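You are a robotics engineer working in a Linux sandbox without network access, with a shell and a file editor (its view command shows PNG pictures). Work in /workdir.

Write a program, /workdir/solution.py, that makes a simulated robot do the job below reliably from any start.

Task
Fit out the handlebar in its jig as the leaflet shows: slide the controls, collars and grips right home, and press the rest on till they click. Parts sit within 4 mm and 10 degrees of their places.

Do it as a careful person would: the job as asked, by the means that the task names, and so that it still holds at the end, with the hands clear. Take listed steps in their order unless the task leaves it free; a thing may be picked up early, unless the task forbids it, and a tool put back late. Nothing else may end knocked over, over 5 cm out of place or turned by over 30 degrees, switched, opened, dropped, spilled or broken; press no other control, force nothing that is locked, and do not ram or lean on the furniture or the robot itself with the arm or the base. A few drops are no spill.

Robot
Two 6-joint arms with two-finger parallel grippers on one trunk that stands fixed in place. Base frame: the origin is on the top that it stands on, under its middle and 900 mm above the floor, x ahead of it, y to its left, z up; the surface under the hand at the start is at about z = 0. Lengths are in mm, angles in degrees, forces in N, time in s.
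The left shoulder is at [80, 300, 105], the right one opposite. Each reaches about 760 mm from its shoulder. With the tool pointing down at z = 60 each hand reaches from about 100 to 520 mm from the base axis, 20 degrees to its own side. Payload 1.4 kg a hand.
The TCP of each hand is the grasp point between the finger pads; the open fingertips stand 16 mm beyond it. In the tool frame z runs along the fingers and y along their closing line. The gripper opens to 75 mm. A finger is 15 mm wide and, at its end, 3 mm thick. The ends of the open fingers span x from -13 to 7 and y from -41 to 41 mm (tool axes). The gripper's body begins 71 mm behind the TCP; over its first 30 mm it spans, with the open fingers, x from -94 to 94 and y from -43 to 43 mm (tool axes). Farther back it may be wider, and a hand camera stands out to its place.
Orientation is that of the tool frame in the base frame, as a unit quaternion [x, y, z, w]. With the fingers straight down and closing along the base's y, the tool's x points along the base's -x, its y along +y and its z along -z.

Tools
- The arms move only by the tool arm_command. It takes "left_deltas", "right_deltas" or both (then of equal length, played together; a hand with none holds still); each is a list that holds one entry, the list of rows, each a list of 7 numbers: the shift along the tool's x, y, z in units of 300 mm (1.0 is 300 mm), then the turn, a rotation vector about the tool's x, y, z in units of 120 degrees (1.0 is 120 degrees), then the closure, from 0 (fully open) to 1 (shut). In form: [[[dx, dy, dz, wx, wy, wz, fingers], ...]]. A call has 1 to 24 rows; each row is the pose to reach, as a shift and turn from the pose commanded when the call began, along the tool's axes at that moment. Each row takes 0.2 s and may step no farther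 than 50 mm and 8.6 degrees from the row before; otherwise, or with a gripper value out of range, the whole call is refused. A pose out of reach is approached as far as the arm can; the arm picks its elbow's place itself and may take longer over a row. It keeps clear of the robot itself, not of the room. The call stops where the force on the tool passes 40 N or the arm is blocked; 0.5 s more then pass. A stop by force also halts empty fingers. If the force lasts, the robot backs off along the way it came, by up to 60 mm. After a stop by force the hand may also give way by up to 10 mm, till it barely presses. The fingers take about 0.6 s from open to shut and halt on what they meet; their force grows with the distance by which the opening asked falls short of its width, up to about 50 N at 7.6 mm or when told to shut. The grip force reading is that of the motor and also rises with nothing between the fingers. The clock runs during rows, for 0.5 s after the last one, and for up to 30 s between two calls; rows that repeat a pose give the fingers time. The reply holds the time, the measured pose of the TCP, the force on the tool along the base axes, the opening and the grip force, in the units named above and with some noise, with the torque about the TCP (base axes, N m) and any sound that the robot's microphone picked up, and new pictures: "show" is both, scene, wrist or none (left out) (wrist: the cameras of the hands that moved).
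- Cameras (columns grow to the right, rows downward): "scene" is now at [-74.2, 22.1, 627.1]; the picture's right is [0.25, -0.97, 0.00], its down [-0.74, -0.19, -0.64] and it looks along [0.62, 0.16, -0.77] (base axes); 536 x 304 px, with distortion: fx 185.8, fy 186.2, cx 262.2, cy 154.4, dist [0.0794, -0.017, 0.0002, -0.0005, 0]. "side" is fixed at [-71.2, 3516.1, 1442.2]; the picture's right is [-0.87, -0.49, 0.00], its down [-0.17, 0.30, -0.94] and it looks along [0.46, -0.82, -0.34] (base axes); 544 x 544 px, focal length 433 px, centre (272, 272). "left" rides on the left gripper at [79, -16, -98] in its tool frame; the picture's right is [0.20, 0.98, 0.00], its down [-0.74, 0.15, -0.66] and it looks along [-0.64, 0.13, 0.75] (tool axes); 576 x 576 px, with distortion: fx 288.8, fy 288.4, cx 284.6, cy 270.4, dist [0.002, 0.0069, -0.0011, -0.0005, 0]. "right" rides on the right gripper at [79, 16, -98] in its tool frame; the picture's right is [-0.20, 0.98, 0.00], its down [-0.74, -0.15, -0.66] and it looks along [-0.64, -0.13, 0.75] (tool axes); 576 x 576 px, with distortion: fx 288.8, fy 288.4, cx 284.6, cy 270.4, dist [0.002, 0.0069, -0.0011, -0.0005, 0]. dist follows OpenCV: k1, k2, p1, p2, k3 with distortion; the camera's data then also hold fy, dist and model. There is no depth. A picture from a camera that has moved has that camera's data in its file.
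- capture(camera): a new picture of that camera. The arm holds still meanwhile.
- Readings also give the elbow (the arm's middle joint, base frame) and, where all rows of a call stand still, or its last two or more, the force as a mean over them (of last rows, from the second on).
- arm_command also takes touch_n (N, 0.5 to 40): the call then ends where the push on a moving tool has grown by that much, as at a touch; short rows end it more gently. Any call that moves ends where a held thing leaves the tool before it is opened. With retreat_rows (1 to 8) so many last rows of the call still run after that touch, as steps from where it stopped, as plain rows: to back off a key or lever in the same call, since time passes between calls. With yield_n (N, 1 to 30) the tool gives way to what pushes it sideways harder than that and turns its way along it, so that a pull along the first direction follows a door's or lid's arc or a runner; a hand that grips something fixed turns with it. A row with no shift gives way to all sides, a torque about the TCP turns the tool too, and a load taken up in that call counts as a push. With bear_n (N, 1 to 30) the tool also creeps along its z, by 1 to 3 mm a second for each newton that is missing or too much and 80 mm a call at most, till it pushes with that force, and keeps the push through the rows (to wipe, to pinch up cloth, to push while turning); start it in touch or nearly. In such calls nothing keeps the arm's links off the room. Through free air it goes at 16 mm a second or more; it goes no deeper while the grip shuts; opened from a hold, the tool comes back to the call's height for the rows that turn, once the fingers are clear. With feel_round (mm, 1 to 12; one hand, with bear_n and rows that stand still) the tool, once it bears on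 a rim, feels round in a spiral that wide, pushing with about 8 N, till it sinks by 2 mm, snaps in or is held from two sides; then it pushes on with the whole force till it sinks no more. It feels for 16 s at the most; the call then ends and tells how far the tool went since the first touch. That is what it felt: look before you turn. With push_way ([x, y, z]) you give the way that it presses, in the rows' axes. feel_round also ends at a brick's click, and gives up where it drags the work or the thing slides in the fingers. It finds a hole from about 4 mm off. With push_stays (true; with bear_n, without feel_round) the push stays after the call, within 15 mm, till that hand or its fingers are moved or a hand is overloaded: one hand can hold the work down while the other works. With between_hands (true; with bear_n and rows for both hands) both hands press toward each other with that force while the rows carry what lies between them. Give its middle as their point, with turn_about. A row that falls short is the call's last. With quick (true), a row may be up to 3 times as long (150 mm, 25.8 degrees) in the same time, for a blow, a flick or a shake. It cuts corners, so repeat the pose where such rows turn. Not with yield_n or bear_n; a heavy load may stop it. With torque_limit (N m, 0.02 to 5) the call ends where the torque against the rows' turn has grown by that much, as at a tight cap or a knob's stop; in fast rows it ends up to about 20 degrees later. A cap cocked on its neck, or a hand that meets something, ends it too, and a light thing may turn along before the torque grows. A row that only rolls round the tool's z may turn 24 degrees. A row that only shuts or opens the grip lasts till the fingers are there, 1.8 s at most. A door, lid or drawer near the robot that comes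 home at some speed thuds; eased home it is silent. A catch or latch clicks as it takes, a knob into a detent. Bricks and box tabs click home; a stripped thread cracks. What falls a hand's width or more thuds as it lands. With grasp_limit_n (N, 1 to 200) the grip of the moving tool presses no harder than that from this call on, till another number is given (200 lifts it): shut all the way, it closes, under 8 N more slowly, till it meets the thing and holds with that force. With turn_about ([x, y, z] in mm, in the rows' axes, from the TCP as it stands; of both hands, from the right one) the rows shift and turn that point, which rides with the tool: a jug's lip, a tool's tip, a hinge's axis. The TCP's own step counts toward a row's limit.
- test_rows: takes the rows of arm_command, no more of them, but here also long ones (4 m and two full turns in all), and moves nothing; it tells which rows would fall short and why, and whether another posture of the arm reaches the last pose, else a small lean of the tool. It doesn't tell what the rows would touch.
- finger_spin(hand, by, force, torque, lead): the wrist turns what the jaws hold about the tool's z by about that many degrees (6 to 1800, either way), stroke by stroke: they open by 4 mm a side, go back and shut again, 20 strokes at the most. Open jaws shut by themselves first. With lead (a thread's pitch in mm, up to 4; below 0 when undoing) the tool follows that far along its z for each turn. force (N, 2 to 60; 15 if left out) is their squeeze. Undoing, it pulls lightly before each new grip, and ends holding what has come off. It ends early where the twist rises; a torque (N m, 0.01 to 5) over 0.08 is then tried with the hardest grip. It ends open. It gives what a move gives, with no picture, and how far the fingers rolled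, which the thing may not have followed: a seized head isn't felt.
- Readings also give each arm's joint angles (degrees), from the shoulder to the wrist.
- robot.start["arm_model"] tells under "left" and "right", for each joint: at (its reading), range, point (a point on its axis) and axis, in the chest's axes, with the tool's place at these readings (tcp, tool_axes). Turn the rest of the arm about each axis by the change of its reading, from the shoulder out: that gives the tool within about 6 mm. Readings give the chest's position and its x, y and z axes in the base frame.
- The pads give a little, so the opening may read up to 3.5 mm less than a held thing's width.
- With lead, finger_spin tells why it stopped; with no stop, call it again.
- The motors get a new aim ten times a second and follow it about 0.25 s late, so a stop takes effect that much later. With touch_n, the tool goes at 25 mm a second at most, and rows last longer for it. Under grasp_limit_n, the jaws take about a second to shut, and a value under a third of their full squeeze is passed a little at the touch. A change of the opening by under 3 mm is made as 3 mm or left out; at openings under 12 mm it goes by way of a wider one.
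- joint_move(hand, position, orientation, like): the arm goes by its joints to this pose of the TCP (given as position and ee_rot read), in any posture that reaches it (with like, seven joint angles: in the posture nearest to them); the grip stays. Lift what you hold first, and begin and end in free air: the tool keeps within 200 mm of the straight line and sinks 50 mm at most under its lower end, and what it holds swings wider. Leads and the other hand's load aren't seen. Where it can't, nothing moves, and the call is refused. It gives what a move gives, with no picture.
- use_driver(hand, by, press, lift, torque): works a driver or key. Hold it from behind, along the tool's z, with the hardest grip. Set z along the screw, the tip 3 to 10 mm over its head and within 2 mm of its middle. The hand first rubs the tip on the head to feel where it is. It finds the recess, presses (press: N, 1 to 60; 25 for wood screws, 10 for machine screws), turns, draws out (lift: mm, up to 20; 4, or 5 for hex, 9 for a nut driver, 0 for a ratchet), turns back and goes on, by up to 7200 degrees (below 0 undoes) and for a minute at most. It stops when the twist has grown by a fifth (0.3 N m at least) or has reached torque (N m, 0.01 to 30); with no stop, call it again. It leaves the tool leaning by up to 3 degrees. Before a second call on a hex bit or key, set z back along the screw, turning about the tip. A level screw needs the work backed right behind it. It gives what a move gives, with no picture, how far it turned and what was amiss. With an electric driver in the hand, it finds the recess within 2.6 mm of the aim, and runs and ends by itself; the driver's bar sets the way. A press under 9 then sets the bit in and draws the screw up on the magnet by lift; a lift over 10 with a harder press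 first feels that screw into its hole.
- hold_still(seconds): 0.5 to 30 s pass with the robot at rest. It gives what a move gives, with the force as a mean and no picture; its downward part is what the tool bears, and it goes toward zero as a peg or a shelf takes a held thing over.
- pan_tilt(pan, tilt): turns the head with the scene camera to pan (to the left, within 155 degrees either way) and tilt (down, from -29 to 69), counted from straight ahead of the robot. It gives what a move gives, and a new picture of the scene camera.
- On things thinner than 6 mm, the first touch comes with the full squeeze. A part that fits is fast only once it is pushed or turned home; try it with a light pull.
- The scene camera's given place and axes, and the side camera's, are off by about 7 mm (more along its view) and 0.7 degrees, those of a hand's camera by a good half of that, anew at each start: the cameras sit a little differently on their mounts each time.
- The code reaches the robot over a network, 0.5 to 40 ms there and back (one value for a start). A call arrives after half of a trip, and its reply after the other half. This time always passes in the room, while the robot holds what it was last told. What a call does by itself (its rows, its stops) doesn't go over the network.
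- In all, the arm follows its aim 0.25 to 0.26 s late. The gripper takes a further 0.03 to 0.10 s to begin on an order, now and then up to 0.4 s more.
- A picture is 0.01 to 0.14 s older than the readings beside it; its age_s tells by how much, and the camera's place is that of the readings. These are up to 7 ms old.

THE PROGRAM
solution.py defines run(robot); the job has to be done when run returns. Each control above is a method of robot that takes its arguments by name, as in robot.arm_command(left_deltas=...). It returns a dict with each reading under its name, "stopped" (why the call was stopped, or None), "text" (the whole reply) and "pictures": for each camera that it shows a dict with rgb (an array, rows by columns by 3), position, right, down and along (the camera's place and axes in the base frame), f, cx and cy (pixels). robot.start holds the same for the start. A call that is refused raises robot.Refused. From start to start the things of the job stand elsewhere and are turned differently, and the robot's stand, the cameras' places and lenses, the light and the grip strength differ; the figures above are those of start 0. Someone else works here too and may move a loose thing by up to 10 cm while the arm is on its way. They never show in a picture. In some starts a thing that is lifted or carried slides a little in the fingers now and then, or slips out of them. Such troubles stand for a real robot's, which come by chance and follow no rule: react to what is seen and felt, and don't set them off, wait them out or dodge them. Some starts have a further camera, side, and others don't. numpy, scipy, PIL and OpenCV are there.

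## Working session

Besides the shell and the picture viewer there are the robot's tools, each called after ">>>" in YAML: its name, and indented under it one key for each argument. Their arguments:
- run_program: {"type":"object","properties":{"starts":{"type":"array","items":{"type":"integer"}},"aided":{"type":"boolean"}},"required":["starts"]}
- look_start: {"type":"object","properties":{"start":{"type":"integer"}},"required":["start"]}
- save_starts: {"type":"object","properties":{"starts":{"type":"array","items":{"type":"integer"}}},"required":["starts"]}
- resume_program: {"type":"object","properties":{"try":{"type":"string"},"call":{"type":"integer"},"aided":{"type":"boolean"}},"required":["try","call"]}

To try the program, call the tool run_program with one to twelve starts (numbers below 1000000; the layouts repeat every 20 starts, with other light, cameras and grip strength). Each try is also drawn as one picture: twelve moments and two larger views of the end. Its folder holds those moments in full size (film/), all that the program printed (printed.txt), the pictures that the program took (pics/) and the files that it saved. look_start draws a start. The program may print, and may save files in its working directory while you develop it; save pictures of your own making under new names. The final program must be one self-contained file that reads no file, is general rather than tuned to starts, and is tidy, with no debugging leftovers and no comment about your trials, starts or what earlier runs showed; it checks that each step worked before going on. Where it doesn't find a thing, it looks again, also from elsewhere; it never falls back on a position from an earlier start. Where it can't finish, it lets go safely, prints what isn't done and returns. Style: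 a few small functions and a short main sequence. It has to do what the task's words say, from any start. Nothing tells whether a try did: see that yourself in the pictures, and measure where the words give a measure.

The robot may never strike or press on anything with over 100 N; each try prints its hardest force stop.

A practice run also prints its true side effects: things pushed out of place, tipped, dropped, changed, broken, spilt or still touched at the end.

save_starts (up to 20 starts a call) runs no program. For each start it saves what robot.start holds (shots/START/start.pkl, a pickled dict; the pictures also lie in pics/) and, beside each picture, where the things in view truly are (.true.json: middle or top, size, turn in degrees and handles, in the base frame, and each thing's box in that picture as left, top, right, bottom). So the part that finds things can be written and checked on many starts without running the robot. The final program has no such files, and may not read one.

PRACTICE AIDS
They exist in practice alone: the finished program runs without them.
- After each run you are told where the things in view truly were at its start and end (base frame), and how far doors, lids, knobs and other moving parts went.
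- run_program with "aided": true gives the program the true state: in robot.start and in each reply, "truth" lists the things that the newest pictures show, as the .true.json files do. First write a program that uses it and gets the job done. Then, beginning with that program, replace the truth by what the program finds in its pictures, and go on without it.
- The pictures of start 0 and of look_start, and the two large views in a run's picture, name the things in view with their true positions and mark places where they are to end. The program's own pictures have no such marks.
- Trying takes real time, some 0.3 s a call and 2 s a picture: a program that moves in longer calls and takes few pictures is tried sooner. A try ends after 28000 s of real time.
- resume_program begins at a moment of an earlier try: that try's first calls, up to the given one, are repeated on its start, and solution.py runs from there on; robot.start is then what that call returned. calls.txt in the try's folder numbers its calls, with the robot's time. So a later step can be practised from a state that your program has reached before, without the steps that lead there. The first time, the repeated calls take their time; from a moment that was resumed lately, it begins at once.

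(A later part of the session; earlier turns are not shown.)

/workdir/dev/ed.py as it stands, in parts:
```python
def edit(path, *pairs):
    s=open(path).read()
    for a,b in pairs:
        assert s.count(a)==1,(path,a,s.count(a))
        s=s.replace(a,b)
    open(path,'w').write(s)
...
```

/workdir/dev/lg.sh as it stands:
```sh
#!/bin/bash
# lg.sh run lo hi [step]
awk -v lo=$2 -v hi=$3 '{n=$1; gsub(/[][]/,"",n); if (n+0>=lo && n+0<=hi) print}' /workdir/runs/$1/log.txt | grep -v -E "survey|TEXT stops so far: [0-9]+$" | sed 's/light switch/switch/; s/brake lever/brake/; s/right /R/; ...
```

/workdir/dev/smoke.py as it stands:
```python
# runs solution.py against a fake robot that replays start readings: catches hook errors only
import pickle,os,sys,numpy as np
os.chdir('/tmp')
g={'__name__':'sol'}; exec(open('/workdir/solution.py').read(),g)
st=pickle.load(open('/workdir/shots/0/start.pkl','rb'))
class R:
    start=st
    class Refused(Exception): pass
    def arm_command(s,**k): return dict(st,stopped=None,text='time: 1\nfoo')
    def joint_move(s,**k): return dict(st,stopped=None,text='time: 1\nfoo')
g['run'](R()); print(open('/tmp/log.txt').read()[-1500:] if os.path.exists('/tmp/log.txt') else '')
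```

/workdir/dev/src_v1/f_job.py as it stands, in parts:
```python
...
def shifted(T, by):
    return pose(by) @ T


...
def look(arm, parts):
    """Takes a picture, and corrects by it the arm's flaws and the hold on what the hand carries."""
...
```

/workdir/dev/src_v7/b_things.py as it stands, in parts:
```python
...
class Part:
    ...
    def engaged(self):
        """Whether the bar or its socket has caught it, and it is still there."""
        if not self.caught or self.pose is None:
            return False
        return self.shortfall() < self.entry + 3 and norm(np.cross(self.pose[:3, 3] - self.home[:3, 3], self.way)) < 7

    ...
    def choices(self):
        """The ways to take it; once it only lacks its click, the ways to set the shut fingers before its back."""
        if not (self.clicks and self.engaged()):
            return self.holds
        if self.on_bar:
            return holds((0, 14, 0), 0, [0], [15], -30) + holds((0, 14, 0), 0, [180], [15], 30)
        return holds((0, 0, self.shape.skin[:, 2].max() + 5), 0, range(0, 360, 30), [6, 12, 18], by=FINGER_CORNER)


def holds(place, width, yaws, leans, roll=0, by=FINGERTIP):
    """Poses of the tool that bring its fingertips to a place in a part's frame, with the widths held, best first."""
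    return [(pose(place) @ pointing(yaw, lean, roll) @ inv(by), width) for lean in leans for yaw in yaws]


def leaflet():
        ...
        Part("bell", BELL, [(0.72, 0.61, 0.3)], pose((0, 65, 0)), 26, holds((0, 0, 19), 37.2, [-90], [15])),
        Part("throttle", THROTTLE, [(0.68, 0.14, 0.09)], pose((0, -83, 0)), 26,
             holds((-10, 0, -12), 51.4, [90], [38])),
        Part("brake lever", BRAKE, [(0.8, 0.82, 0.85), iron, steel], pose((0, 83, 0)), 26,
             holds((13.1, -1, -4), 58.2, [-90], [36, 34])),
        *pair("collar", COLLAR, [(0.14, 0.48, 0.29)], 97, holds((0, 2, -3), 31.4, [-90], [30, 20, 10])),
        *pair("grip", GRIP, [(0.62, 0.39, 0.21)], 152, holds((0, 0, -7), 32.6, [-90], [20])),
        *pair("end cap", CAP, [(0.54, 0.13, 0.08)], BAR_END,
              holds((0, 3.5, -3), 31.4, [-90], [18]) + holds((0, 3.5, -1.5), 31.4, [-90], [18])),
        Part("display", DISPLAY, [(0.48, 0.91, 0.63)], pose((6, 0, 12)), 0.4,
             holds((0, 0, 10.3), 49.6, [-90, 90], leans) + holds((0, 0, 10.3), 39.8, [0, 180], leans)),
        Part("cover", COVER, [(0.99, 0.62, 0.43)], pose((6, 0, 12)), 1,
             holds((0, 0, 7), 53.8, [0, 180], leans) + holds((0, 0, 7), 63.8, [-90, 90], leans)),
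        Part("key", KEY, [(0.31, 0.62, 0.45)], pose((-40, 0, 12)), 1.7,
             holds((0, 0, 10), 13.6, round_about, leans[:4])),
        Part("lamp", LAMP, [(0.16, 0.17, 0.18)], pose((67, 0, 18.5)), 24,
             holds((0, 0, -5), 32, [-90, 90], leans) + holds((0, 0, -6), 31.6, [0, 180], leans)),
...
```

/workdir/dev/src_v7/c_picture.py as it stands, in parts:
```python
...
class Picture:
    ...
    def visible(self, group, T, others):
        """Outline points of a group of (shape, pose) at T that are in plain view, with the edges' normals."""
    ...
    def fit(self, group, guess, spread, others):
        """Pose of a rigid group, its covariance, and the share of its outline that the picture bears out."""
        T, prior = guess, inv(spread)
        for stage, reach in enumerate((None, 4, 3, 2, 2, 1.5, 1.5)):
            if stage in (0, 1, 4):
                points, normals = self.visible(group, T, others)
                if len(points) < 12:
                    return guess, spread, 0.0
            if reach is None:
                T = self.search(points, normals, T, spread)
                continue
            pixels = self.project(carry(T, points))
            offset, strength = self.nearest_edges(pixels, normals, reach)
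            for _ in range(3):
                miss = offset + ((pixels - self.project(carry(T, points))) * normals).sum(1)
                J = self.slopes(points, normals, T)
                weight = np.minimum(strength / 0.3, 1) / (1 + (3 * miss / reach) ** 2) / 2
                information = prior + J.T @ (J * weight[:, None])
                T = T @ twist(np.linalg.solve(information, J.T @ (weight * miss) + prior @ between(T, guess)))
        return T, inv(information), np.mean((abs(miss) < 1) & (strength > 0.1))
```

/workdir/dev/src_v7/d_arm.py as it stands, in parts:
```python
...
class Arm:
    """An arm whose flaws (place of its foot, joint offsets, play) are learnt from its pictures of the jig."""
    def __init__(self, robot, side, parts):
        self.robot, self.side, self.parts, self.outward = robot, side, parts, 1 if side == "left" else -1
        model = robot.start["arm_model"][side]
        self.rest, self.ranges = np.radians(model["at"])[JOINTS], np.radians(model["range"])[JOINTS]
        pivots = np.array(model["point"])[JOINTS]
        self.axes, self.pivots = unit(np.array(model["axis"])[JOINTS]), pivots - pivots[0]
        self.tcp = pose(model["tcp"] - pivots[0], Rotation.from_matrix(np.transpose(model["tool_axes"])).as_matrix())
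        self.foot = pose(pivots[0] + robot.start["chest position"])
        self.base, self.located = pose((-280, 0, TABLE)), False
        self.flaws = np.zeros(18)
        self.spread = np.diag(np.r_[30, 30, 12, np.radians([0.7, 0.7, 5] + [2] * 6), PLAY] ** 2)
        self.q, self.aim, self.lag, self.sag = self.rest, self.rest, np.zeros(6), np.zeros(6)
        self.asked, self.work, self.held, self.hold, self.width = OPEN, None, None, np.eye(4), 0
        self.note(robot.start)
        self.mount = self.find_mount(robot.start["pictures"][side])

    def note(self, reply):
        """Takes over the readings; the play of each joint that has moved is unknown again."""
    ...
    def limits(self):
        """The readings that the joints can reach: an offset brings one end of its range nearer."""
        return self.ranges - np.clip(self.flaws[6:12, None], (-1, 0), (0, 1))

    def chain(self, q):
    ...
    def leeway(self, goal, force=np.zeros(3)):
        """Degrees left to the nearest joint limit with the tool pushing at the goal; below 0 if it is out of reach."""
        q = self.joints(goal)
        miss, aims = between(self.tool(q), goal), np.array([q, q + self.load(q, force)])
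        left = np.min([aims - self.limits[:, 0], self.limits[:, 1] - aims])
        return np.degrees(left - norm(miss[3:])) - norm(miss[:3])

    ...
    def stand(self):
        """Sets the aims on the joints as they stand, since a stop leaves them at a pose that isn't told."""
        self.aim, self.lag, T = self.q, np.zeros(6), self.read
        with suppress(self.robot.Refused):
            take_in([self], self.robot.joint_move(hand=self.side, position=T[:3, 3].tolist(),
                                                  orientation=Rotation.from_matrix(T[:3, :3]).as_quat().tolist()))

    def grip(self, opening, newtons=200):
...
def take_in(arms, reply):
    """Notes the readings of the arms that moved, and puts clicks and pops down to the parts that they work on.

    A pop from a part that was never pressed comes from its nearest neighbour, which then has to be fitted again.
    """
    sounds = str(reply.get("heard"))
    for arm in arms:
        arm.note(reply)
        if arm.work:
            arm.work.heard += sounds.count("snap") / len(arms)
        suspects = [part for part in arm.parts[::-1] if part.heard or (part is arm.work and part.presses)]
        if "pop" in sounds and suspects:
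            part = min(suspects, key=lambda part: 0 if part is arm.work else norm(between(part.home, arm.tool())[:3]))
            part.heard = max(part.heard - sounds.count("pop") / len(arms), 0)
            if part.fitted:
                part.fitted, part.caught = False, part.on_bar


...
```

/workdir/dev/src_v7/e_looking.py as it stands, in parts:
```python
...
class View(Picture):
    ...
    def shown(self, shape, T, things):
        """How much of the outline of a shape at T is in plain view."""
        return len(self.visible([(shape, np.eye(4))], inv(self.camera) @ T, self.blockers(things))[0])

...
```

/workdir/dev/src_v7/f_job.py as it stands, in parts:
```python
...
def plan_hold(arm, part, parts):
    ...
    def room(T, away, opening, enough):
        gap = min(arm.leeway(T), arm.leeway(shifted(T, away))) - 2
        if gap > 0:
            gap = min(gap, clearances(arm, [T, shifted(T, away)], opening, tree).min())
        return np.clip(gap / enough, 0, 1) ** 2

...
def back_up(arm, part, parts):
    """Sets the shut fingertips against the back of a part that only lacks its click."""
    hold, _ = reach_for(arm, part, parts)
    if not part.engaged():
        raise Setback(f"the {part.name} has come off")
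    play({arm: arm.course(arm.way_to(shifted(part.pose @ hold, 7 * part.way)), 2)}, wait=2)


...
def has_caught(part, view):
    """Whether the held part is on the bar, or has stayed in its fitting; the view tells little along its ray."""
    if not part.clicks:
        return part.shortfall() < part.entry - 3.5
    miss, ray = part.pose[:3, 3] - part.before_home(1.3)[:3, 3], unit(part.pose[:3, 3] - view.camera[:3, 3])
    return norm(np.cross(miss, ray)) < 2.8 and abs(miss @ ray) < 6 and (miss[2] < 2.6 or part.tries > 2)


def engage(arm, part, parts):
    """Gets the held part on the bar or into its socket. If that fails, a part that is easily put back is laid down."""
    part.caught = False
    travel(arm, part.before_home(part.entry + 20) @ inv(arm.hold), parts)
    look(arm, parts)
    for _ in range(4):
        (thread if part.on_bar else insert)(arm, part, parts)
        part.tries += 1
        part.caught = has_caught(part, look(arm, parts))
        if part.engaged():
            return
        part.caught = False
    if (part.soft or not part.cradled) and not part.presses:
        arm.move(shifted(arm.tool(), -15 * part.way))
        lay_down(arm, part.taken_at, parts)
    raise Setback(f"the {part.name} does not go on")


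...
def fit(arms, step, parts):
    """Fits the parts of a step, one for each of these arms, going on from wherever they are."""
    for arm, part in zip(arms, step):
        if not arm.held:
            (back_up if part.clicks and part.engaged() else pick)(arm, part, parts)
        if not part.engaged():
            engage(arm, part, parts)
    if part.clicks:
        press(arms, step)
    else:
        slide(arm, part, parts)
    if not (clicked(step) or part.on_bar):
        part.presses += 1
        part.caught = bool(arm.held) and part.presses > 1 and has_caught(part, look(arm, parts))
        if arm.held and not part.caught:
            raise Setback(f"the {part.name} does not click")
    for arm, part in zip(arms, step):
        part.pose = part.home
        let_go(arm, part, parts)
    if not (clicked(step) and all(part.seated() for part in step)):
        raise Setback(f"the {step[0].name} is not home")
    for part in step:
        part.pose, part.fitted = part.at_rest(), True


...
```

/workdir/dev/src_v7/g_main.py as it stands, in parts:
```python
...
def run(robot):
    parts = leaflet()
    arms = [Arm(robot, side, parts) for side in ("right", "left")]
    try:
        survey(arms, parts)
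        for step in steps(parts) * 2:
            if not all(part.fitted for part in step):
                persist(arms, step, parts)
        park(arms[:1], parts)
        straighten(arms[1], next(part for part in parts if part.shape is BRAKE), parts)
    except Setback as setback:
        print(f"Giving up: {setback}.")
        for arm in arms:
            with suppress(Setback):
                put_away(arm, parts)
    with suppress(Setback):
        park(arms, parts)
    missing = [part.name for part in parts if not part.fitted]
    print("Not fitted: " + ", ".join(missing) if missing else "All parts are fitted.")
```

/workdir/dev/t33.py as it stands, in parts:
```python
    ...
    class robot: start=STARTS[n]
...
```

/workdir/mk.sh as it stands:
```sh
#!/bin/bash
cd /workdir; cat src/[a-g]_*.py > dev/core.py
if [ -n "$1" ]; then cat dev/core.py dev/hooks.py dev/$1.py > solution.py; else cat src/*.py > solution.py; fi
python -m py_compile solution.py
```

```bash
cd /workdir && cat > /tmp/e1.py <<'EOF'
exec(open('/workdir/dev/ed.py').read())
edit('src/b_things.py',
('''        """The ways to take it; once it only lacks its click, the ways to set the shut fingers before its back."""
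''','''        """The ways to take it. If it only lacks its click: by its outer end, or with the shut fingers on its top."""
'''),
('''            return holds((0, 14, 0), 0, [0], [15], -30) + holds((0, 14, 0), 0, [180], [15], 30)
''','''            return holds((0, 5.5, -4), 31.4, [-90], [22, 18])
'''),
('holds((0, 3.5, -3), 31.4, [-90], [18]) + holds((0, 3.5, -1.5), 31.4, [-90], [18])','holds((0, 4.3, -3), 31.4, [-90], [18]) + holds((0, 4.3, -1.5), 31.4, [-90], [18, 12])'))
edit('src/c_picture.py',
('''                points, normals = self.visible(group, T, others)
                if len(points) < 12:
                    return guess, spread, 0.0
''','''                shown = self.visible(group, T, others)
                if len(shown[0]) >= 12:
                    points, normals = shown
                elif stage == 0:
                    return guess, spread, 0.0
'''))
edit('src/d_arm.py',
('''        self.robot, self.side, self.parts, self.outward = robot, side, parts, 1 if side == "left" else -1
''','''        self.robot, self.side, self.parts, self.other = robot, side, parts, None
        self.outward = 1 if side == "left" else -1
'''),
('''        """The readings that the joints can reach: an offset brings one end of its range nearer."""
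        return self.ranges - np.clip(self.flaws[6:12, None], (-1, 0), (0, 1))
''','''        """The readings that the joints can reach: an offset may bring a joint's hard stop into its range."""
        return np.clip(self.ranges + (-0.035, 0.035) - self.flaws[6:12, None], *np.hsplit(self.ranges, 2))
'''),
('''        """Degrees left to the nearest joint limit with the tool pushing at the goal; below 0 if it is out of reach."""
''','''        """Degrees left to the nearest joint limit with the tool pushing at the goal; below 0 if it is out of reach.

        An elbow that is nearly straight counts as near its limit.
        """
'''),
('''        left = np.min([aims - self.limits[:, 0], self.limits[:, 1] - aims])
''','''        left = min(np.min([aims - self.limits[:, 0], self.limits[:, 1] - aims]), q[2] / 4 - 0.05)
'''),
('''        """Sets the aims on the joints as they stand, since a stop leaves them at a pose that isn't told."""
        self.aim, self.lag, T = self.q, np.zeros(6), self.read
        with suppress(self.robot.Refused):
            take_in([self], self.robot.joint_move(hand=self.side, position=T[:3, 3].tolist(),
                                                  orientation=Rotation.from_matrix(T[:3, :3]).as_quat().tolist()))
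''','''        """Sets the aims of both arms on the joints as they stand: a stop leaves them at a pose that isn't told."""
        for arm in (self, self.other):
            arm.aim, arm.lag = arm.q, np.zeros(6)
        turned = Rotation.from_matrix(self.read[:3, :3]).as_quat().tolist()
        with suppress(self.robot.Refused):
            reply = self.robot.joint_move(hand=self.side, position=self.read[:3, 3].tolist(), orientation=turned)
            take_in([self], reply)
            self.other.note(reply)
'''))
edit('src/f_job.py',
('''        gap = min(arm.leeway(T), arm.leeway(shifted(T, away))) - 2
''','''        gap = np.interp(min(arm.leeway(T), arm.leeway(shifted(T, away))), (-2, 3, 22), (0, 1, 20))
'''),
('''    """Sets the shut fingertips against the back of a part that only lacks its click."""
''','''    """Sets the shut fingertips on a part that sits in its socket and only lacks its click."""
'''),
('''        part.tries += 1
        part.caught = has_caught(part, look(arm, parts))
        if part.engaged():
''','''        part.tries += 1
        if part.heard >= 1:
            part.pose, part.caught = part.home, True
        else:
            part.caught = has_caught(part, look(arm, parts))
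        if part.engaged():
'''),
('''(back_up if part.clicks and part.engaged() else pick)''','''(back_up if part.engaged() and not part.on_bar else pick)'''))
edit('src/g_main.py',
('''    arms = [Arm(robot, side, parts) for side in ("right", "left")]
''','''    arms = [Arm(robot, side, parts) for side in ("right", "left")]
    arms[0].other, arms[1].other = arms[::-1]
'''))
EOF
python /tmp/e1.py && ./mk.sh full && export OMP_NUM_THREADS=1 OPENBLAS_NUM_THREADS=1 && python dev/smoke.py | tail -5; cat dev/t81.py; cat dev/t73.py
```

```text
[12] TEXT joint foo F [-0.6, 0.4, 0.7] [-0.5, -0.1, -0.5]
[12] SETBACK in park the hand met something on its way
[12] PRINT Not fitted: light switch, bell, throttle, brake lever, right collar, left collar, right grip, left grip, right end cap, left end cap, display, cover, key, lamp, right signal, left signal
[12] END cpu 0.35229473499999997 time 0.0

import sys,pickle,numpy as np
np.set_printoptions(precision=1,suppress=True,linewidth=200)
run,side,lo,hi=sys.argv[1],sys.argv[2],int(sys.argv[3]),int(sys.argv[4])
rec=pickle.load(open(f'/workdir/runs/{run}/rec.pkl','rb'))['rec']
exec(open('/workdir/dev/core.py').read())
class R: start=pickle.load(open('/workdir/shots/0/start.pkl','rb'))
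arm=Arm(R,side,[])
for i in range(lo,hi+1):
    n,k,r=rec[i-1]; rows=k.get(side+'_deltas',[[]])[0]
    if not rows or k.get('show'): continue
    a0,sag=r['aims'][side]; q=np.array(r[side+'_joint angles'])[JOINTS]
    # last aim from the rows
    goal=arm.chain(a0)[0]@twist(np.array(rows[-1][:6])*np.repeat([300,np.radians(120)],3)); a=np.radians(q)
    for _ in range(30):
        T,J=arm.chain(a); a=a+np.linalg.solve(J,between(T,goal))*0.7
    print(i,len(rows),'q',q,'aim-q',np.degrees(a)-q,'sag',np.degrees(sag),'p',np.array(r[side+'_position']).round(),'F',r[side+'_force'],(r['stopped'] or '')[:20], 'reach' in r['text'] or '')
import sys,pickle,numpy as np
np.set_printoptions(precision=1,suppress=True,linewidth=200)
run,side,lo,hi=sys.argv[1],sys.argv[2],int(sys.argv[3]),int(sys.argv[4])
rec=pickle.load(open(f'/workdir/runs/{run}/rec.pkl','rb'))['rec']
for i in range(lo,hi+1):
    n,k,r=rec[i-1]
    aim=np.degrees(rec[i][2]['aims'][side][0]) if i<len(rec) else 0
    print(i,n[:5],len(k.get(side+'_deltas',[[]])[0]),'q',np.array(r[side+'_joint angles']),'aim',aim,'p',np.array(r[side+'_position']),'F',r[side+'_force'],r['stopped'] or '')
```

```bash
cd /workdir && cat > /tmp/e2.py <<'EOF'
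exec(open('/workdir/dev/ed.py').read())
edit('src/d_arm.py',
('''            reply = self.robot.joint_move(hand=self.side, position=self.read[:3, 3].tolist(), orientation=turned)
            take_in([self], reply)
            self.other.note(reply)
''','''            take_in([self], self.robot.joint_move(hand=self.side, position=self.read[:3, 3].tolist(), orientation=turned))
'''),
('''        turned = Rotation.from_matrix(self.read[:3, :3]).as_quat().tolist()
''','''        at, turned = self.read[:3, 3].tolist(), Rotation.from_matrix(self.read[:3, :3]).as_quat().tolist()
'''),
('position=self.read[:3, 3].tolist(), orientation','position=at, orientation'),
('''        arm.note(reply)
        if arm.work:
''','''        arm.note(reply)
        arm.other.note(reply)
        if arm.work:
'''),
('"""Notes the readings of the arms that moved, and puts clicks and pops down to the parts that they work on.','"""Notes the readings, and puts clicks and pops down to the parts that these arms work on.'))
EOF
python /tmp/e2.py; cat dev/sim.py
```

```text
# offline kinematic stand-in: perfect arm, no pictures; checks planning only.  usage: sim.py exp [start]
import pickle,time,sys,os
os.chdir('/tmp')
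exec(open('/workdir/dev/core.py').read())
class R:
    start=pickle.load(open('/workdir/shots/%s/start.pkl'%(sys.argv[2] if len(sys.argv)>2 else 0),'rb')); Refused=Exception
_course=Arm.course; ROWS=[0]; N=[0]
def course(s,path,pace,force=np.zeros(3),shake=0):
    c=_course(s,path,pace,force,shake); s.next=np.array(path[-1]); P=[s.chain(a)[0] for a in [s.aim,*c]]; ROWS[0]+=len(c)+5; N[0]+=1+len(c)//22
    st=np.array([between(A,B) for A,B in zip(P,P[1:])]); assert norm(st[:,:3],axis=1).max()<50 and norm(st[:,3:],axis=1).max()<0.15,st
    m=np.degrees(np.minimum(c-s.limits[:,0],s.limits[:,1]-c).min(0))
    if m.min()<0.1: print('   AT LIMIT',m,force)
    if norm(force)==36 and VERB: print('   36N load deg',np.degrees(s.load(s.next,force)),'margin',m)
    if np.ndim(pace) and VERB: print('   travel',s.side,len(c),'rows top',max(s.tool(q)[2,3] for q in path).round(),'to',s.tool(s.next)[:3,3],round(s.leeway(s.tool(s.next))))
    s.f=norm(force); return c
Arm.course=course; VERB='-v' in sys.argv
def play(courses,wait=0,**o):
    for a,c in courses.items():
        a.aim=c[-1]; a.q=getattr(a,'next',a.q); a.opening=a.asked or max(a.width-1.5,0)
        if a.work and getattr(a,'f',0)>=30 and ('-p' not in sys.argv or not a.width): a.work.heard=1
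class View:
    def __init__(s,arm): ROWS[0]+=4; N[0]+=1; s.camera=arm.tool()@arm.mount
    def measure(s,shape,guess,*a): return guess,1
    def shown(s,*a): return 1
def stand(s): ROWS[0]+=4; N[0]+=1; s.aim=s.q
Arm.stand=stand
def see_jig(*a): pass
def has_caught(*a): return True
def find_jig(arm,view): arm.base=pose((-250,-70,TABLE)); arm.located=True
def find(p,*a): p.pose=pose(np.r_[np.subtract(KNOWN[p.name],(250,70)),0],p.home[:3,:3])@p.lying; return True
exec(open('/workdir/dev/hooks.py').read()); exec(open(f'/workdir/dev/{sys.argv[1]}.py').read())
def log(*a):
    if a[0] in('PLAN','SETBACK in'): _print('t%.0f n%d'%(ROWS[0]*0.2,N[0]),*a)
t0=time.time(); experiment(R); print('sim s',ROWS[0]*0.2,'calls',N[0],'cpu',time.time()-t0)
```

```bash
cd /workdir && ./mk.sh full && export OMP_NUM_THREADS=1 OPENBLAS_NUM_THREADS=1 && python dev/smoke.py | tail -3 | cut -c1-150; python dev/sim.py full 0; python dev/sim.py full 0 -p | tail -22; awk 'length>120' dev/core.py
```

```text
[12] PRINT Not fitted: light switch, bell, throttle, brake lever, right collar, left collar, right grip, left grip, right end cap, left end cap, displ
[12] END cpu 0.3668516110000001 time 0.0

t41 n24 PLAN light switch right t None lean 20 yaw [90, 90] 39.8 merit 0.03 
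t91 n51 PLAN bell left t None lean 15 yaw [-90, -90] 37.2 merit 0.55 
t136 n78 PLAN throttle right t None lean 38 yaw [90, 90] 51.4 merit 0.66 
t181 n104 PLAN brake lever left t None lean 36 yaw [-90, -90] 58.2 merit 0.00 
t227 n130 PLAN right collar right t None lean 20 yaw [90, 90] 31.4 merit 0.44 
t268 n155 PLAN left collar left t None lean 30 yaw [-90, -90] 31.4 merit 0.06 
t309 n180 PLAN right grip right t None lean 20 yaw [90, 90] 32.6 merit 0.56 
t351 n204 PLAN left grip left t None lean 20 yaw [-90, -90] 32.6 merit 0.56 
t389 n227 PLAN right end cap right t None lean 18 yaw [90, 90] 31.4 merit 1.50 
t415 n241 PLAN left end cap left t None lean 12 yaw [-90, -90] 31.4 merit 1.00 
t481 n278 PLAN display left t None lean 25 yaw [-90, -90] 49.6 merit 0.69 
t535 n305 PLAN cover right t None lean 20 yaw [0, 0] 53.8 merit 0.70 
t586 n331 PLAN key right t None lean 25 yaw [15, 15] 13.6 merit 0.57 
t645 n360 PLAN lamp left t None lean 20 yaw [-90, -90] 32 merit 0.50 
t698 n387 PLAN right signal right t None lean 10 yaw [75, 75] 19.2 merit 1.34 
t755 n415 PLAN left signal left t None lean 30 yaw [-75, -75] 19.2 merit 0.96 
All parts are fitted.
sim s 839.6 calls 458 cpu 27.737325191497803
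t415 n241 PLAN left end cap left t None lean 12 yaw [-90, -90] 31.4 merit 1.00 
t493 n285 PLAN right end cap right t None lean 22 yaw [90, 90] 31.4 merit 1.43 
t499 n290 PLAN left end cap left t None lean 18 yaw [-90, -90] 31.4 merit 0.28 
t557 n325 PLAN right end cap right t None lean 22 yaw [90, 90] 31.4 merit 1.43 
t563 n330 PLAN left end cap left t None lean 18 yaw [-90, -90] 31.4 merit 0.28 
t621 n365 PLAN right end cap right t None lean 22 yaw [90, 90] 31.4 merit 1.43 
t627 n370 PLAN left end cap left t None lean 18 yaw [-90, -90] 31.4 merit 0.28 
t685 n405 PLAN right end cap right t None lean 22 yaw [90, 90] 31.4 merit 1.43 
t691 n410 PLAN left end cap left t None lean 18 yaw [-90, -90] 31.4 merit 0.28 
t749 n445 PLAN right end cap right t None lean 22 yaw [90, 90] 31.4 merit 1.43 
t755 n450 PLAN left end cap left t None lean 18 yaw [-90, -90] 31.4 merit 0.28 
t813 n485 PLAN right end cap right t None lean 22 yaw [90, 90] 31.4 merit 1.43 
t819 n490 PLAN left end cap left t None lean 18 yaw [-90, -90] 31.4 merit 0.28 
t877 n525 PLAN right end cap right t None lean 22 yaw [90, 90] 31.4 merit 1.43 
t883 n530 PLAN left end cap left t None lean 18 yaw [-90, -90] 31.4 merit 0.28 
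t941 n565 PLAN right end cap right t None lean 22 yaw [90, 90] 31.4 merit 1.43 
t947 n570 PLAN left end cap left t None lean 18 yaw [-90, -90] 31.4 merit 0.28 
t1005 n605 PLAN right end cap right t None lean 22 yaw [90, 90] 31.4 merit 1.43 
t1011 n610 PLAN left end cap left t None lean 18 yaw [-90, -90] 31.4 merit 0.28 
Giving up: the right end cap could not be fitted.
Not fitted: right end cap, left end cap, display, cover, key, lamp, right signal, left signal
sim s 1075.2 calls 647 cpu 9.30386209487915
```

```bash
cd /workdir && W=170 dev/lg.sh 022_start73 160 200 | grep -v "TEXT joint F" | head -50; echo; W=170 dev/lg.sh 022_start82 435 490 | grep -v "TEXT joint F" | head -60
```

```text
[160] held brake q j63 j66 75 75 rel [-1.7 142.4 -1.1 0.3 -0. 0.4] tcp [13.6 6.3 10.4] f [1.5 2.4 -0.5] op 58.9 d [-0.2 -0.1 1. ] -88 t 2
[162] held brake q j66 78 76 rel [-1.6 141.6 -2.1 0.2 0.5 0.3] tcp [13.6 6.2 10.4] f [-1.1 -0.8 0.4] op 58.9 d [-0.3 -0.2 0.1] -88 t 1
[164] held brake q j62 j66 75 75 rel [0.8 140.6 -0.1 -0.1 -0. 0. ] tcp [13.7 6.1 10.4] f [1.4 0.2 -0.7] op 58.7 d [0.1 -0.2 1.1] -89 t 2
[167] held brake q j70 75 74 rel [0.1 120.9 0.8 -1.9 0. -0.1] tcp [13.6 6. 10.4] f [-0.4 -0.7 -2.6] op 58.7 d [-0.2 -0.3 0.1] -89 t 1
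[167] >> slide
[169] held brake q j71 73 47 rel [0.1 68.8 1. -1.5 0.9 0.2] tcp [13.4 6.3 10.4] f [2.8 1.5 0.9] op 58.7 d [-0.1 -1.3 2. ] -88 t 1
[171] held brake q j78 46 43 rel [-0.2 16.7 0.6 1.2 -1.1 -1.1] tcp [13.2 6.4 11. ] f [1. 0.3 -0.5] op 57.9 d [-1. 0.4 1.4] -88 t 2
[173] held brake q j76 48 46 rel [-0.2 1.9 0.3 1.5 -0. 0.1] tcp [13.3 6.4 11.2] f [0.2 5.5 -0.3] op 58.0 d [-1.8 -0.4 -0.3] -87 t 4
[175] held brake q j74 49 55 rel [-0.5 1.4 0.2 0.6 0.6 -1. ] tcp [13.2 6.6 11.4] f [1.2 5.3 -0.1] op 58.0 d [-0.8 -0.5 -0.2] -88 t 3
[175] >> let_go
[180] seen brake q j73 45 rel [-0.2 3.9 1.2 3.5 8.5 -1.7] tcp [5.5 14.7 50.1] f [-0.6 -0.3 -1.4] op 68.0 d [-1.1 -1.4 -2.9] -89 t 8
[180] PRINT Setback: the brake is not home.
[180] >> recover
[183] >> pick
[183] PLAN brake Lt 404.6 lean 34 [-91, -90] 58.2 merit 0.09 
[185] UNSEEN brake q j72 38 rel [0. 3.9 0. 0. 0. 0. ] tcp [12.9 7.6 43.5] f [0.9 0.6 1.8] op 74.0 d [-1.1 -2.5 -2. ] -89 t 8
[187] seen brake q j75 71 rel [0.1 1.6 1.3 -1.8 9.6 -0.2] tcp [12.2 8. 13.4] f [1. 0.5 2. ] op 74.0 d [-0.9 0.1 -2.9] -89 t 8
[189] seen brake q j78 78 rel [0.1 2.1 1.1 -1.7 9.4 -0.1] tcp [13.4 6.2 8.1] f [-3.4 -0.7 -1.9] op 74.0 d [-1. -0.5 -2.7] -89 t 8
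[191] held brake q j74 76 75 rel [0.2 2.2 1.1 -1.6 8.9 0.1] tcp [13.6 6.6 8.4] f [-2.5 -0.9 -0.4] op 59.1 d [-1. -0.7 -2.7] -88 t 8
[191] >> slide
[193] held brake q j79 73 72 rel [-0.1 -0.1 0.3 -1.2 0.5 0.2] tcp [13.5 6.4 8.5] f [-1. 5.2 0.1] op 58.9 d [-0.9 0.5 0.6] -88 t 1
[193] >> let_go
[198] seen brake q j74 70 rel [0.4 0.9 1.4 -0.9 9.8 -0. ] tcp [5.5 12.4 45.6] f [0.2 -1.5 -1.4] op 67.9 d [-1.2 0.6 -2.9] -89 t 8
[199] >> pick
[199] PLAN Rcollar right t 432.4 lean 20 [89, 90] 31.4 merit 0.44 

[436] held key q j61 j63 65 48 rel [-0.3 -19. -8.2 -4.3 0.3 0. ] tcp [-6.4 -1.7 37.2] f [0.5 1. -0.4] op 12.2 d [-2.7 1.5 15.3] -90 t 4
[436] TRY key | 0 0 2 0.0 4.6 18.9 -8.4 | [0. 0.] d [-2.7 1.5 15.3] -90 t 4 z 3.8
[436] >> insert
[438] held key q j64 j62 30 64 rel [4.5 -0.8 25.1 2.5 -9.3 -0.2] tcp [-8.6 -2.1 25.2] f [0.1 4.4 1.6] op 12.2 d [-5.5 -0.9 2.2] -90 t 9
[440] held key q j64 j61 36 24 rel [3.2 1.7 16.8 2.9 -9.2 0.1] tcp [-8.6 -2.1 25.2] f [0.9 1.6 0.2] op 12.2 d [-5.1 -0.4 2.5] -90 t 9
[442] held key q j61 j62 39 89 rel [2.5 0.7 15.6 2.6 -9.4 0.2] tcp [-7.3 -1.6 24.4] f [-0.5 0.9 1.3] op 12.2 d [-4.4 -0.3 1.6] -90 t 9
[444] held key q j60 j58 79 52 rel [4.5 0.4 12.8 2.5 -9.2 -0.1] tcp [-7.4 -1.6 24.3] f [-0.3 1.3 0.2] op 12.2 d [-3.4 -0.1 1.4] -90 t 9
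[449] held key q j64 j65 0 0 rel [3.5 -0.4 -0. 0.2 -0.7 -0.3] tcp [-7.4 -1.6 24.3] f [-0.9 1. 0.4] op 12.2 d [-3.4 -0.5 2. ] -90 t 0
[449] TRY key | 0 1 3 0.0 3.6 0.9 0.7 | [0. 0.] d [-3.4 -0.5 2. ] -90 t 0 z 12.0
[449] >> press
[451] TEXT arm_c heard: snap F [0.8, -0.3, -0.1] [-1.1, -0.7, 12.5]
[453] TEXT arm_c heard: pop F [0.5, -0.7, 0.1] [-0.1, -0.5, 1.2]
[453] PRINT Setback: the key does not click.
[453] >> recover
[455] held key q j63 j63 0 0 rel [3.3 -0.1 0. 0.2 -0.7 -0.3] tcp [-7.4 -1.6 24.3] f [-0.9 0.1 -0.8] op 12.2 d [-3.2 0.1 2. ] -90 t 0
[458] held key q j66 92 92 rel [-1. -0.8 25.9 0.3 0. -0.2] tcp [-7.3 -1.7 24.4] f [-0.2 1.3 1.4] op 12.2 d [-3. -0.1 2.1] -90 t 1
[458] >> insert
[460] held key q j60 j60 75 60 rel [3.9 0.9 13.4 2.1 -9.1 -0.1] tcp [-7.3 -1.6 24.3] f [1.2 2.8 2.5] op 12.2 d [-3.8 -0.7 1.9] -90 t 9
[465] held key q j63 j62 0 0 rel [2.9 1.3 0.1 -0.2 -0.8 -0.2] tcp [-7.3 -1.6 24.3] f [1.6 -2.5 0.6] op 12.2 d [-2.8 -0.3 1.9] -90 t 0
[465] TRY key | 0 1 4 0.0 3.2 -1.0 0.6 | [0. 0.] d [-2.8 -0.3 1.9] -90 t 0 z 12.1
[465] >> press
[467] TEXT arm_c heard: snap F [0.1, -0.4, -0.8] [-0.7, 0.3, 13.3]
[469] TEXT arm_c heard: pop F [0.4, -0.4, 0.5] [1.6, 1.0, 1.9]
[470] held key q j63 j64 0 0 rel [3. 0.3 0.1 -0.5 -0.9 -0.1] tcp [-7.3 -1.6 24.3] f [-0.5 1. 1.9] op 12.2 d [-2.9 0.7 1.9] -90 t 1
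[470] TRY key | 0 1 4 0.0 3.2 0.1 0.6 | [0. 0.] d [-2.9 0.7 1.9] -90 t 1 z 12.1
[470] >> let_go
[475] seen key q j70 77 rel [-0. 0.1 2.4 0.2 -1.6 0. ] tcp [-8. -2.6 62.3] f [-0.1 -4.3 -2.8] op 23.4 d [0.2 -0.1 -0.4] -90 t 0
[475] PRINT Setback: the key is not home.
[475] >> recover
[479] >> back_up
[479] PLAN key Lt 1020.1 lean 12 [-30, -30] 0 merit 0.84 
[481] seen key q j76 92 rel [0.1 0.2 1.5 -0.2 -0.1 -0. ] tcp [4.6 -4.3 66.8] f [-2.1 2.9 -2.7] op 0.0 d [-0.1 -0.2 0.5] -90 t 0
[484] seen key q j72 87 rel [0.1 0.2 1.7 -0.5 -0.4 0. ] tcp [1.8 -4. 37.1] f [-0.6 -0.8 0.5] op 0.0 d [-0.1 -0.2 0.3] -90 t 0
[486] seen key q j71 92 rel [0.1 0.2 1.7 -0.6 -0.2 -0. ] tcp [0.4 -1.5 37.2] f [-0.8 0.9 -0.9] op 0.0 d [-0.1 -0.3 0.3] -90 t 0
[488] seen key q j69 92 rel [0.1 0.1 1.7 -0.6 -0.1 0. ] tcp [0.7 -1.8 35.8] f [0. 0.4 -0.4] op 0.0 d [-0.1 -0.2 0.3] -90 t 0
[489] >> press
[490] TEXT arm_c heard: snap F [0.5, -2.6, 10.7] [-0.7, 1.3, -0.5]
```

```bash
cd /workdir && export OMP_NUM_THREADS=1 OPENBLAS_NUM_THREADS=1 && python dev/t71.py 8 9; python dev/t78.py 022 | head -40; cat dev/t78.py
```

```text
right end cap 18 PICK 8.7 tool[  7. -28.   7.] at[ 276. -264.   30.] mat13 leaf152 mot99 lee31 
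      HOME 5.9 tool[-11.  20.   9.] at[ 235. -132.   99.] mat79 leaf158 mot99 lee26 lee28 26
right end cap 18 PICK 8.9 tool[  7. -27.   9.] at[ 276. -264.   30.] mat15 leaf152 mot99 lee30 
      HOME 6.3 tool[ -9. -20.  12.] at[ 265. -132.   99.] mat80 leaf158 mot99 lee25 lee28 25
right end cap 12 PICK 9.1 tool[  7. -27.  10.] at[ 276. -264.   30.] mat15 leaf153 mot99 lee31 
      HOME 5.6 tool[-11.  20.   9.] at[ 235. -132.  100.] mat80 leaf159 mot99 lee23 lee28 23
left end cap 18 PICK 26.6 tool[-94.   9. -62.] at[250. 272. 110.] mat13 leaf152 mot99 lee5 
      HOME 5.9 tool[-11.  20.   9.] at[265. 272.  99.] mat79 leaf158 mot99 lee13 lee28 13
left end cap 18 PICK 27.6 tool[-94.   9. -62.] at[250. 272. 110.] mat15 leaf152 mot99 lee5 
      HOME 6.3 tool[ -9. -20.  12.] at[235. 272.  99.] mat80 leaf158 mot99 lee12 lee28 12
left end cap 12 PICK 15.0 tool[-94.   9. -62.] at[250. 272. 110.] mat15 leaf153 mot99 lee11 
      HOME 5.6 tool[-11.  20.   9.] at[265. 272. 100.] mat80 leaf159 mot99 lee13 lee28 13
022 72 R [ 7.6 11.2] L [ 8.  12.8] 11/10 16/16* 22/22*
022 73 R [ 8.9 12.3] L [ 8.3 12.3] 10/9 16/14 20/20* 26/25*
022 75 R [ 8.2 10.9] L [ 8.2 13. ] 10/8 16/14* 20/20*
022 76 R [ 7.9 11.2] L [ 8.2 13. ] 11/11 16/16**
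022 77 R [10.  13.7] L [ 6.9 11.4] 11/9 15/15 19/18 25/24**
022 78 R [ 6.9 10.9] L [ 7.8 12.9] 9/9 14/14 21/18* 24/24 1/3*[l5 of 7 blk]
022 79 R [ 8.6 11.2] L [ 8.8 12.2] 12/11 14/16 20/20* 25/24 2/2*[l5 of 7 blk]
022 80 R [ 7.7 12. ] L [ 7.6 13.5] 12/10 16/15 19/20 25/26**
022 81 R [ 9. 11.] L [ 9.2 14.1] 10/10 17/14* 21/20*
022 82 R [ 7.3 10.8] L [ 9.4 14.3] 11/10 16/14 20/21* 24/23*
022 83 R [ 6.8 11.1] L [ 9.1 12.2] 11/10 15/15 19/19 1/2*[r7 of 7 out] 2/3[l21 of 24 blk] 0/3[l21 of 24 blk] 2/2[l20 of 24 blk]
022 83 R [ 6.8 11.1] L [ 9.1 12.2] 10/12 16/16 21/22 26/26*
# cap presses: per call forces, sounds, stops
import pickle,sys,glob,re,numpy as np
for run in sys.argv[1:]:
  for d in sorted(glob.glob(f'/workdir/runs/{run}_start*')):
    rec=pickle.load(open(d+'/rec.pkl','rb'))['rec']; part=None; tcp={}
    for l in open(d+'/log.txt'):
        m=re.match(r'\[(\d+)\] PLAN (.*) (left|right) t',l)
        if m: part=m[2]
        m=re.match(r'\[(\d+)\] held (\w+) end cap.*tcp \[(.*?)\].*true-est \[(.*?)\]',l)
        if m: tcp[m[2]]=(np.array(m[3].split(),float)[1:],)
        m=re.match(r'\[(\d+)\] >> press',l)
        if m and 'cap' in part:
            c=int(m[1]); s=[]
            for i in range(c,min(c+18,len(rec))):
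                n,k,r=rec[i]
                if k.get('show') or 'grasp_limit_n' in k: break
                if n!='arm_command': continue
                st=re.search(r'row (\d+) \((\w)\w+ hand\): (.*?);',r['text'])
                s.append('%.0f/%.0f'%(-r['right_force'][1],r['left_force'][1])+'*'*str(r.get('heard')).count('snap')+('[%s%s of %d %s]'%(st[2],st[1],len(k['left_deltas'][0]),'out' if 'outside' in st[3] else 'blk' if 'blocked' in st[3] else st[3][:12]) if st else ''))
            print(d[-11:-8],d[-2:],'R',*tcp['right'],'L',*tcp['left'],' '.join(s[:-2]))
```

```bash
cd /workdir && cat > /tmp/e3.py <<'EOF'
exec(open('/workdir/dev/ed.py').read())
edit('src/b_things.py',
('holds((0, 5.5, -4), 31.4, [-90], [22, 18])','holds((0, 5.5, -4), 31.4, [-90], [20, 14])'),
('holds((0, 4.3, -3), 31.4, [-90], [18]) + holds((0, 4.3, -1.5), 31.4, [-90], [18, 12])','holds((0, 4.3, -3), 31.4, [-90], [18, 13]) + holds((0, 4.3, -1.5), 31.4, [-90], [16])'))
EOF
python /tmp/e3.py; ./mk.sh full && export OMP_NUM_THREADS=1 OPENBLAS_NUM_THREADS=1 && python dev/smoke.py | tail -1 | cut -c1-150; python dev/sim.py full 0 | grep -v "^t.*PLAN [blt]"; rm -rf dev/src_v8; cp -r src dev/src_v8
```

```text
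t227 n130 PLAN right collar right t None lean 20 yaw [90, 90] 31.4 merit 0.44 
t309 n180 PLAN right grip right t None lean 20 yaw [90, 90] 32.6 merit 0.56 
t389 n227 PLAN right end cap right t None lean 18 yaw [90, 90] 31.4 merit 1.50 
t481 n278 PLAN display left t None lean 25 yaw [-90, -90] 49.6 merit 0.69 
t535 n305 PLAN cover right t None lean 20 yaw [0, 0] 53.8 merit 0.70 
t586 n331 PLAN key right t None lean 25 yaw [15, 15] 13.6 merit 0.57 
t698 n387 PLAN right signal right t None lean 10 yaw [75, 75] 19.2 merit 1.34 
All parts are fitted.
sim s 839.6 calls 458 cpu 27.811612129211426
```

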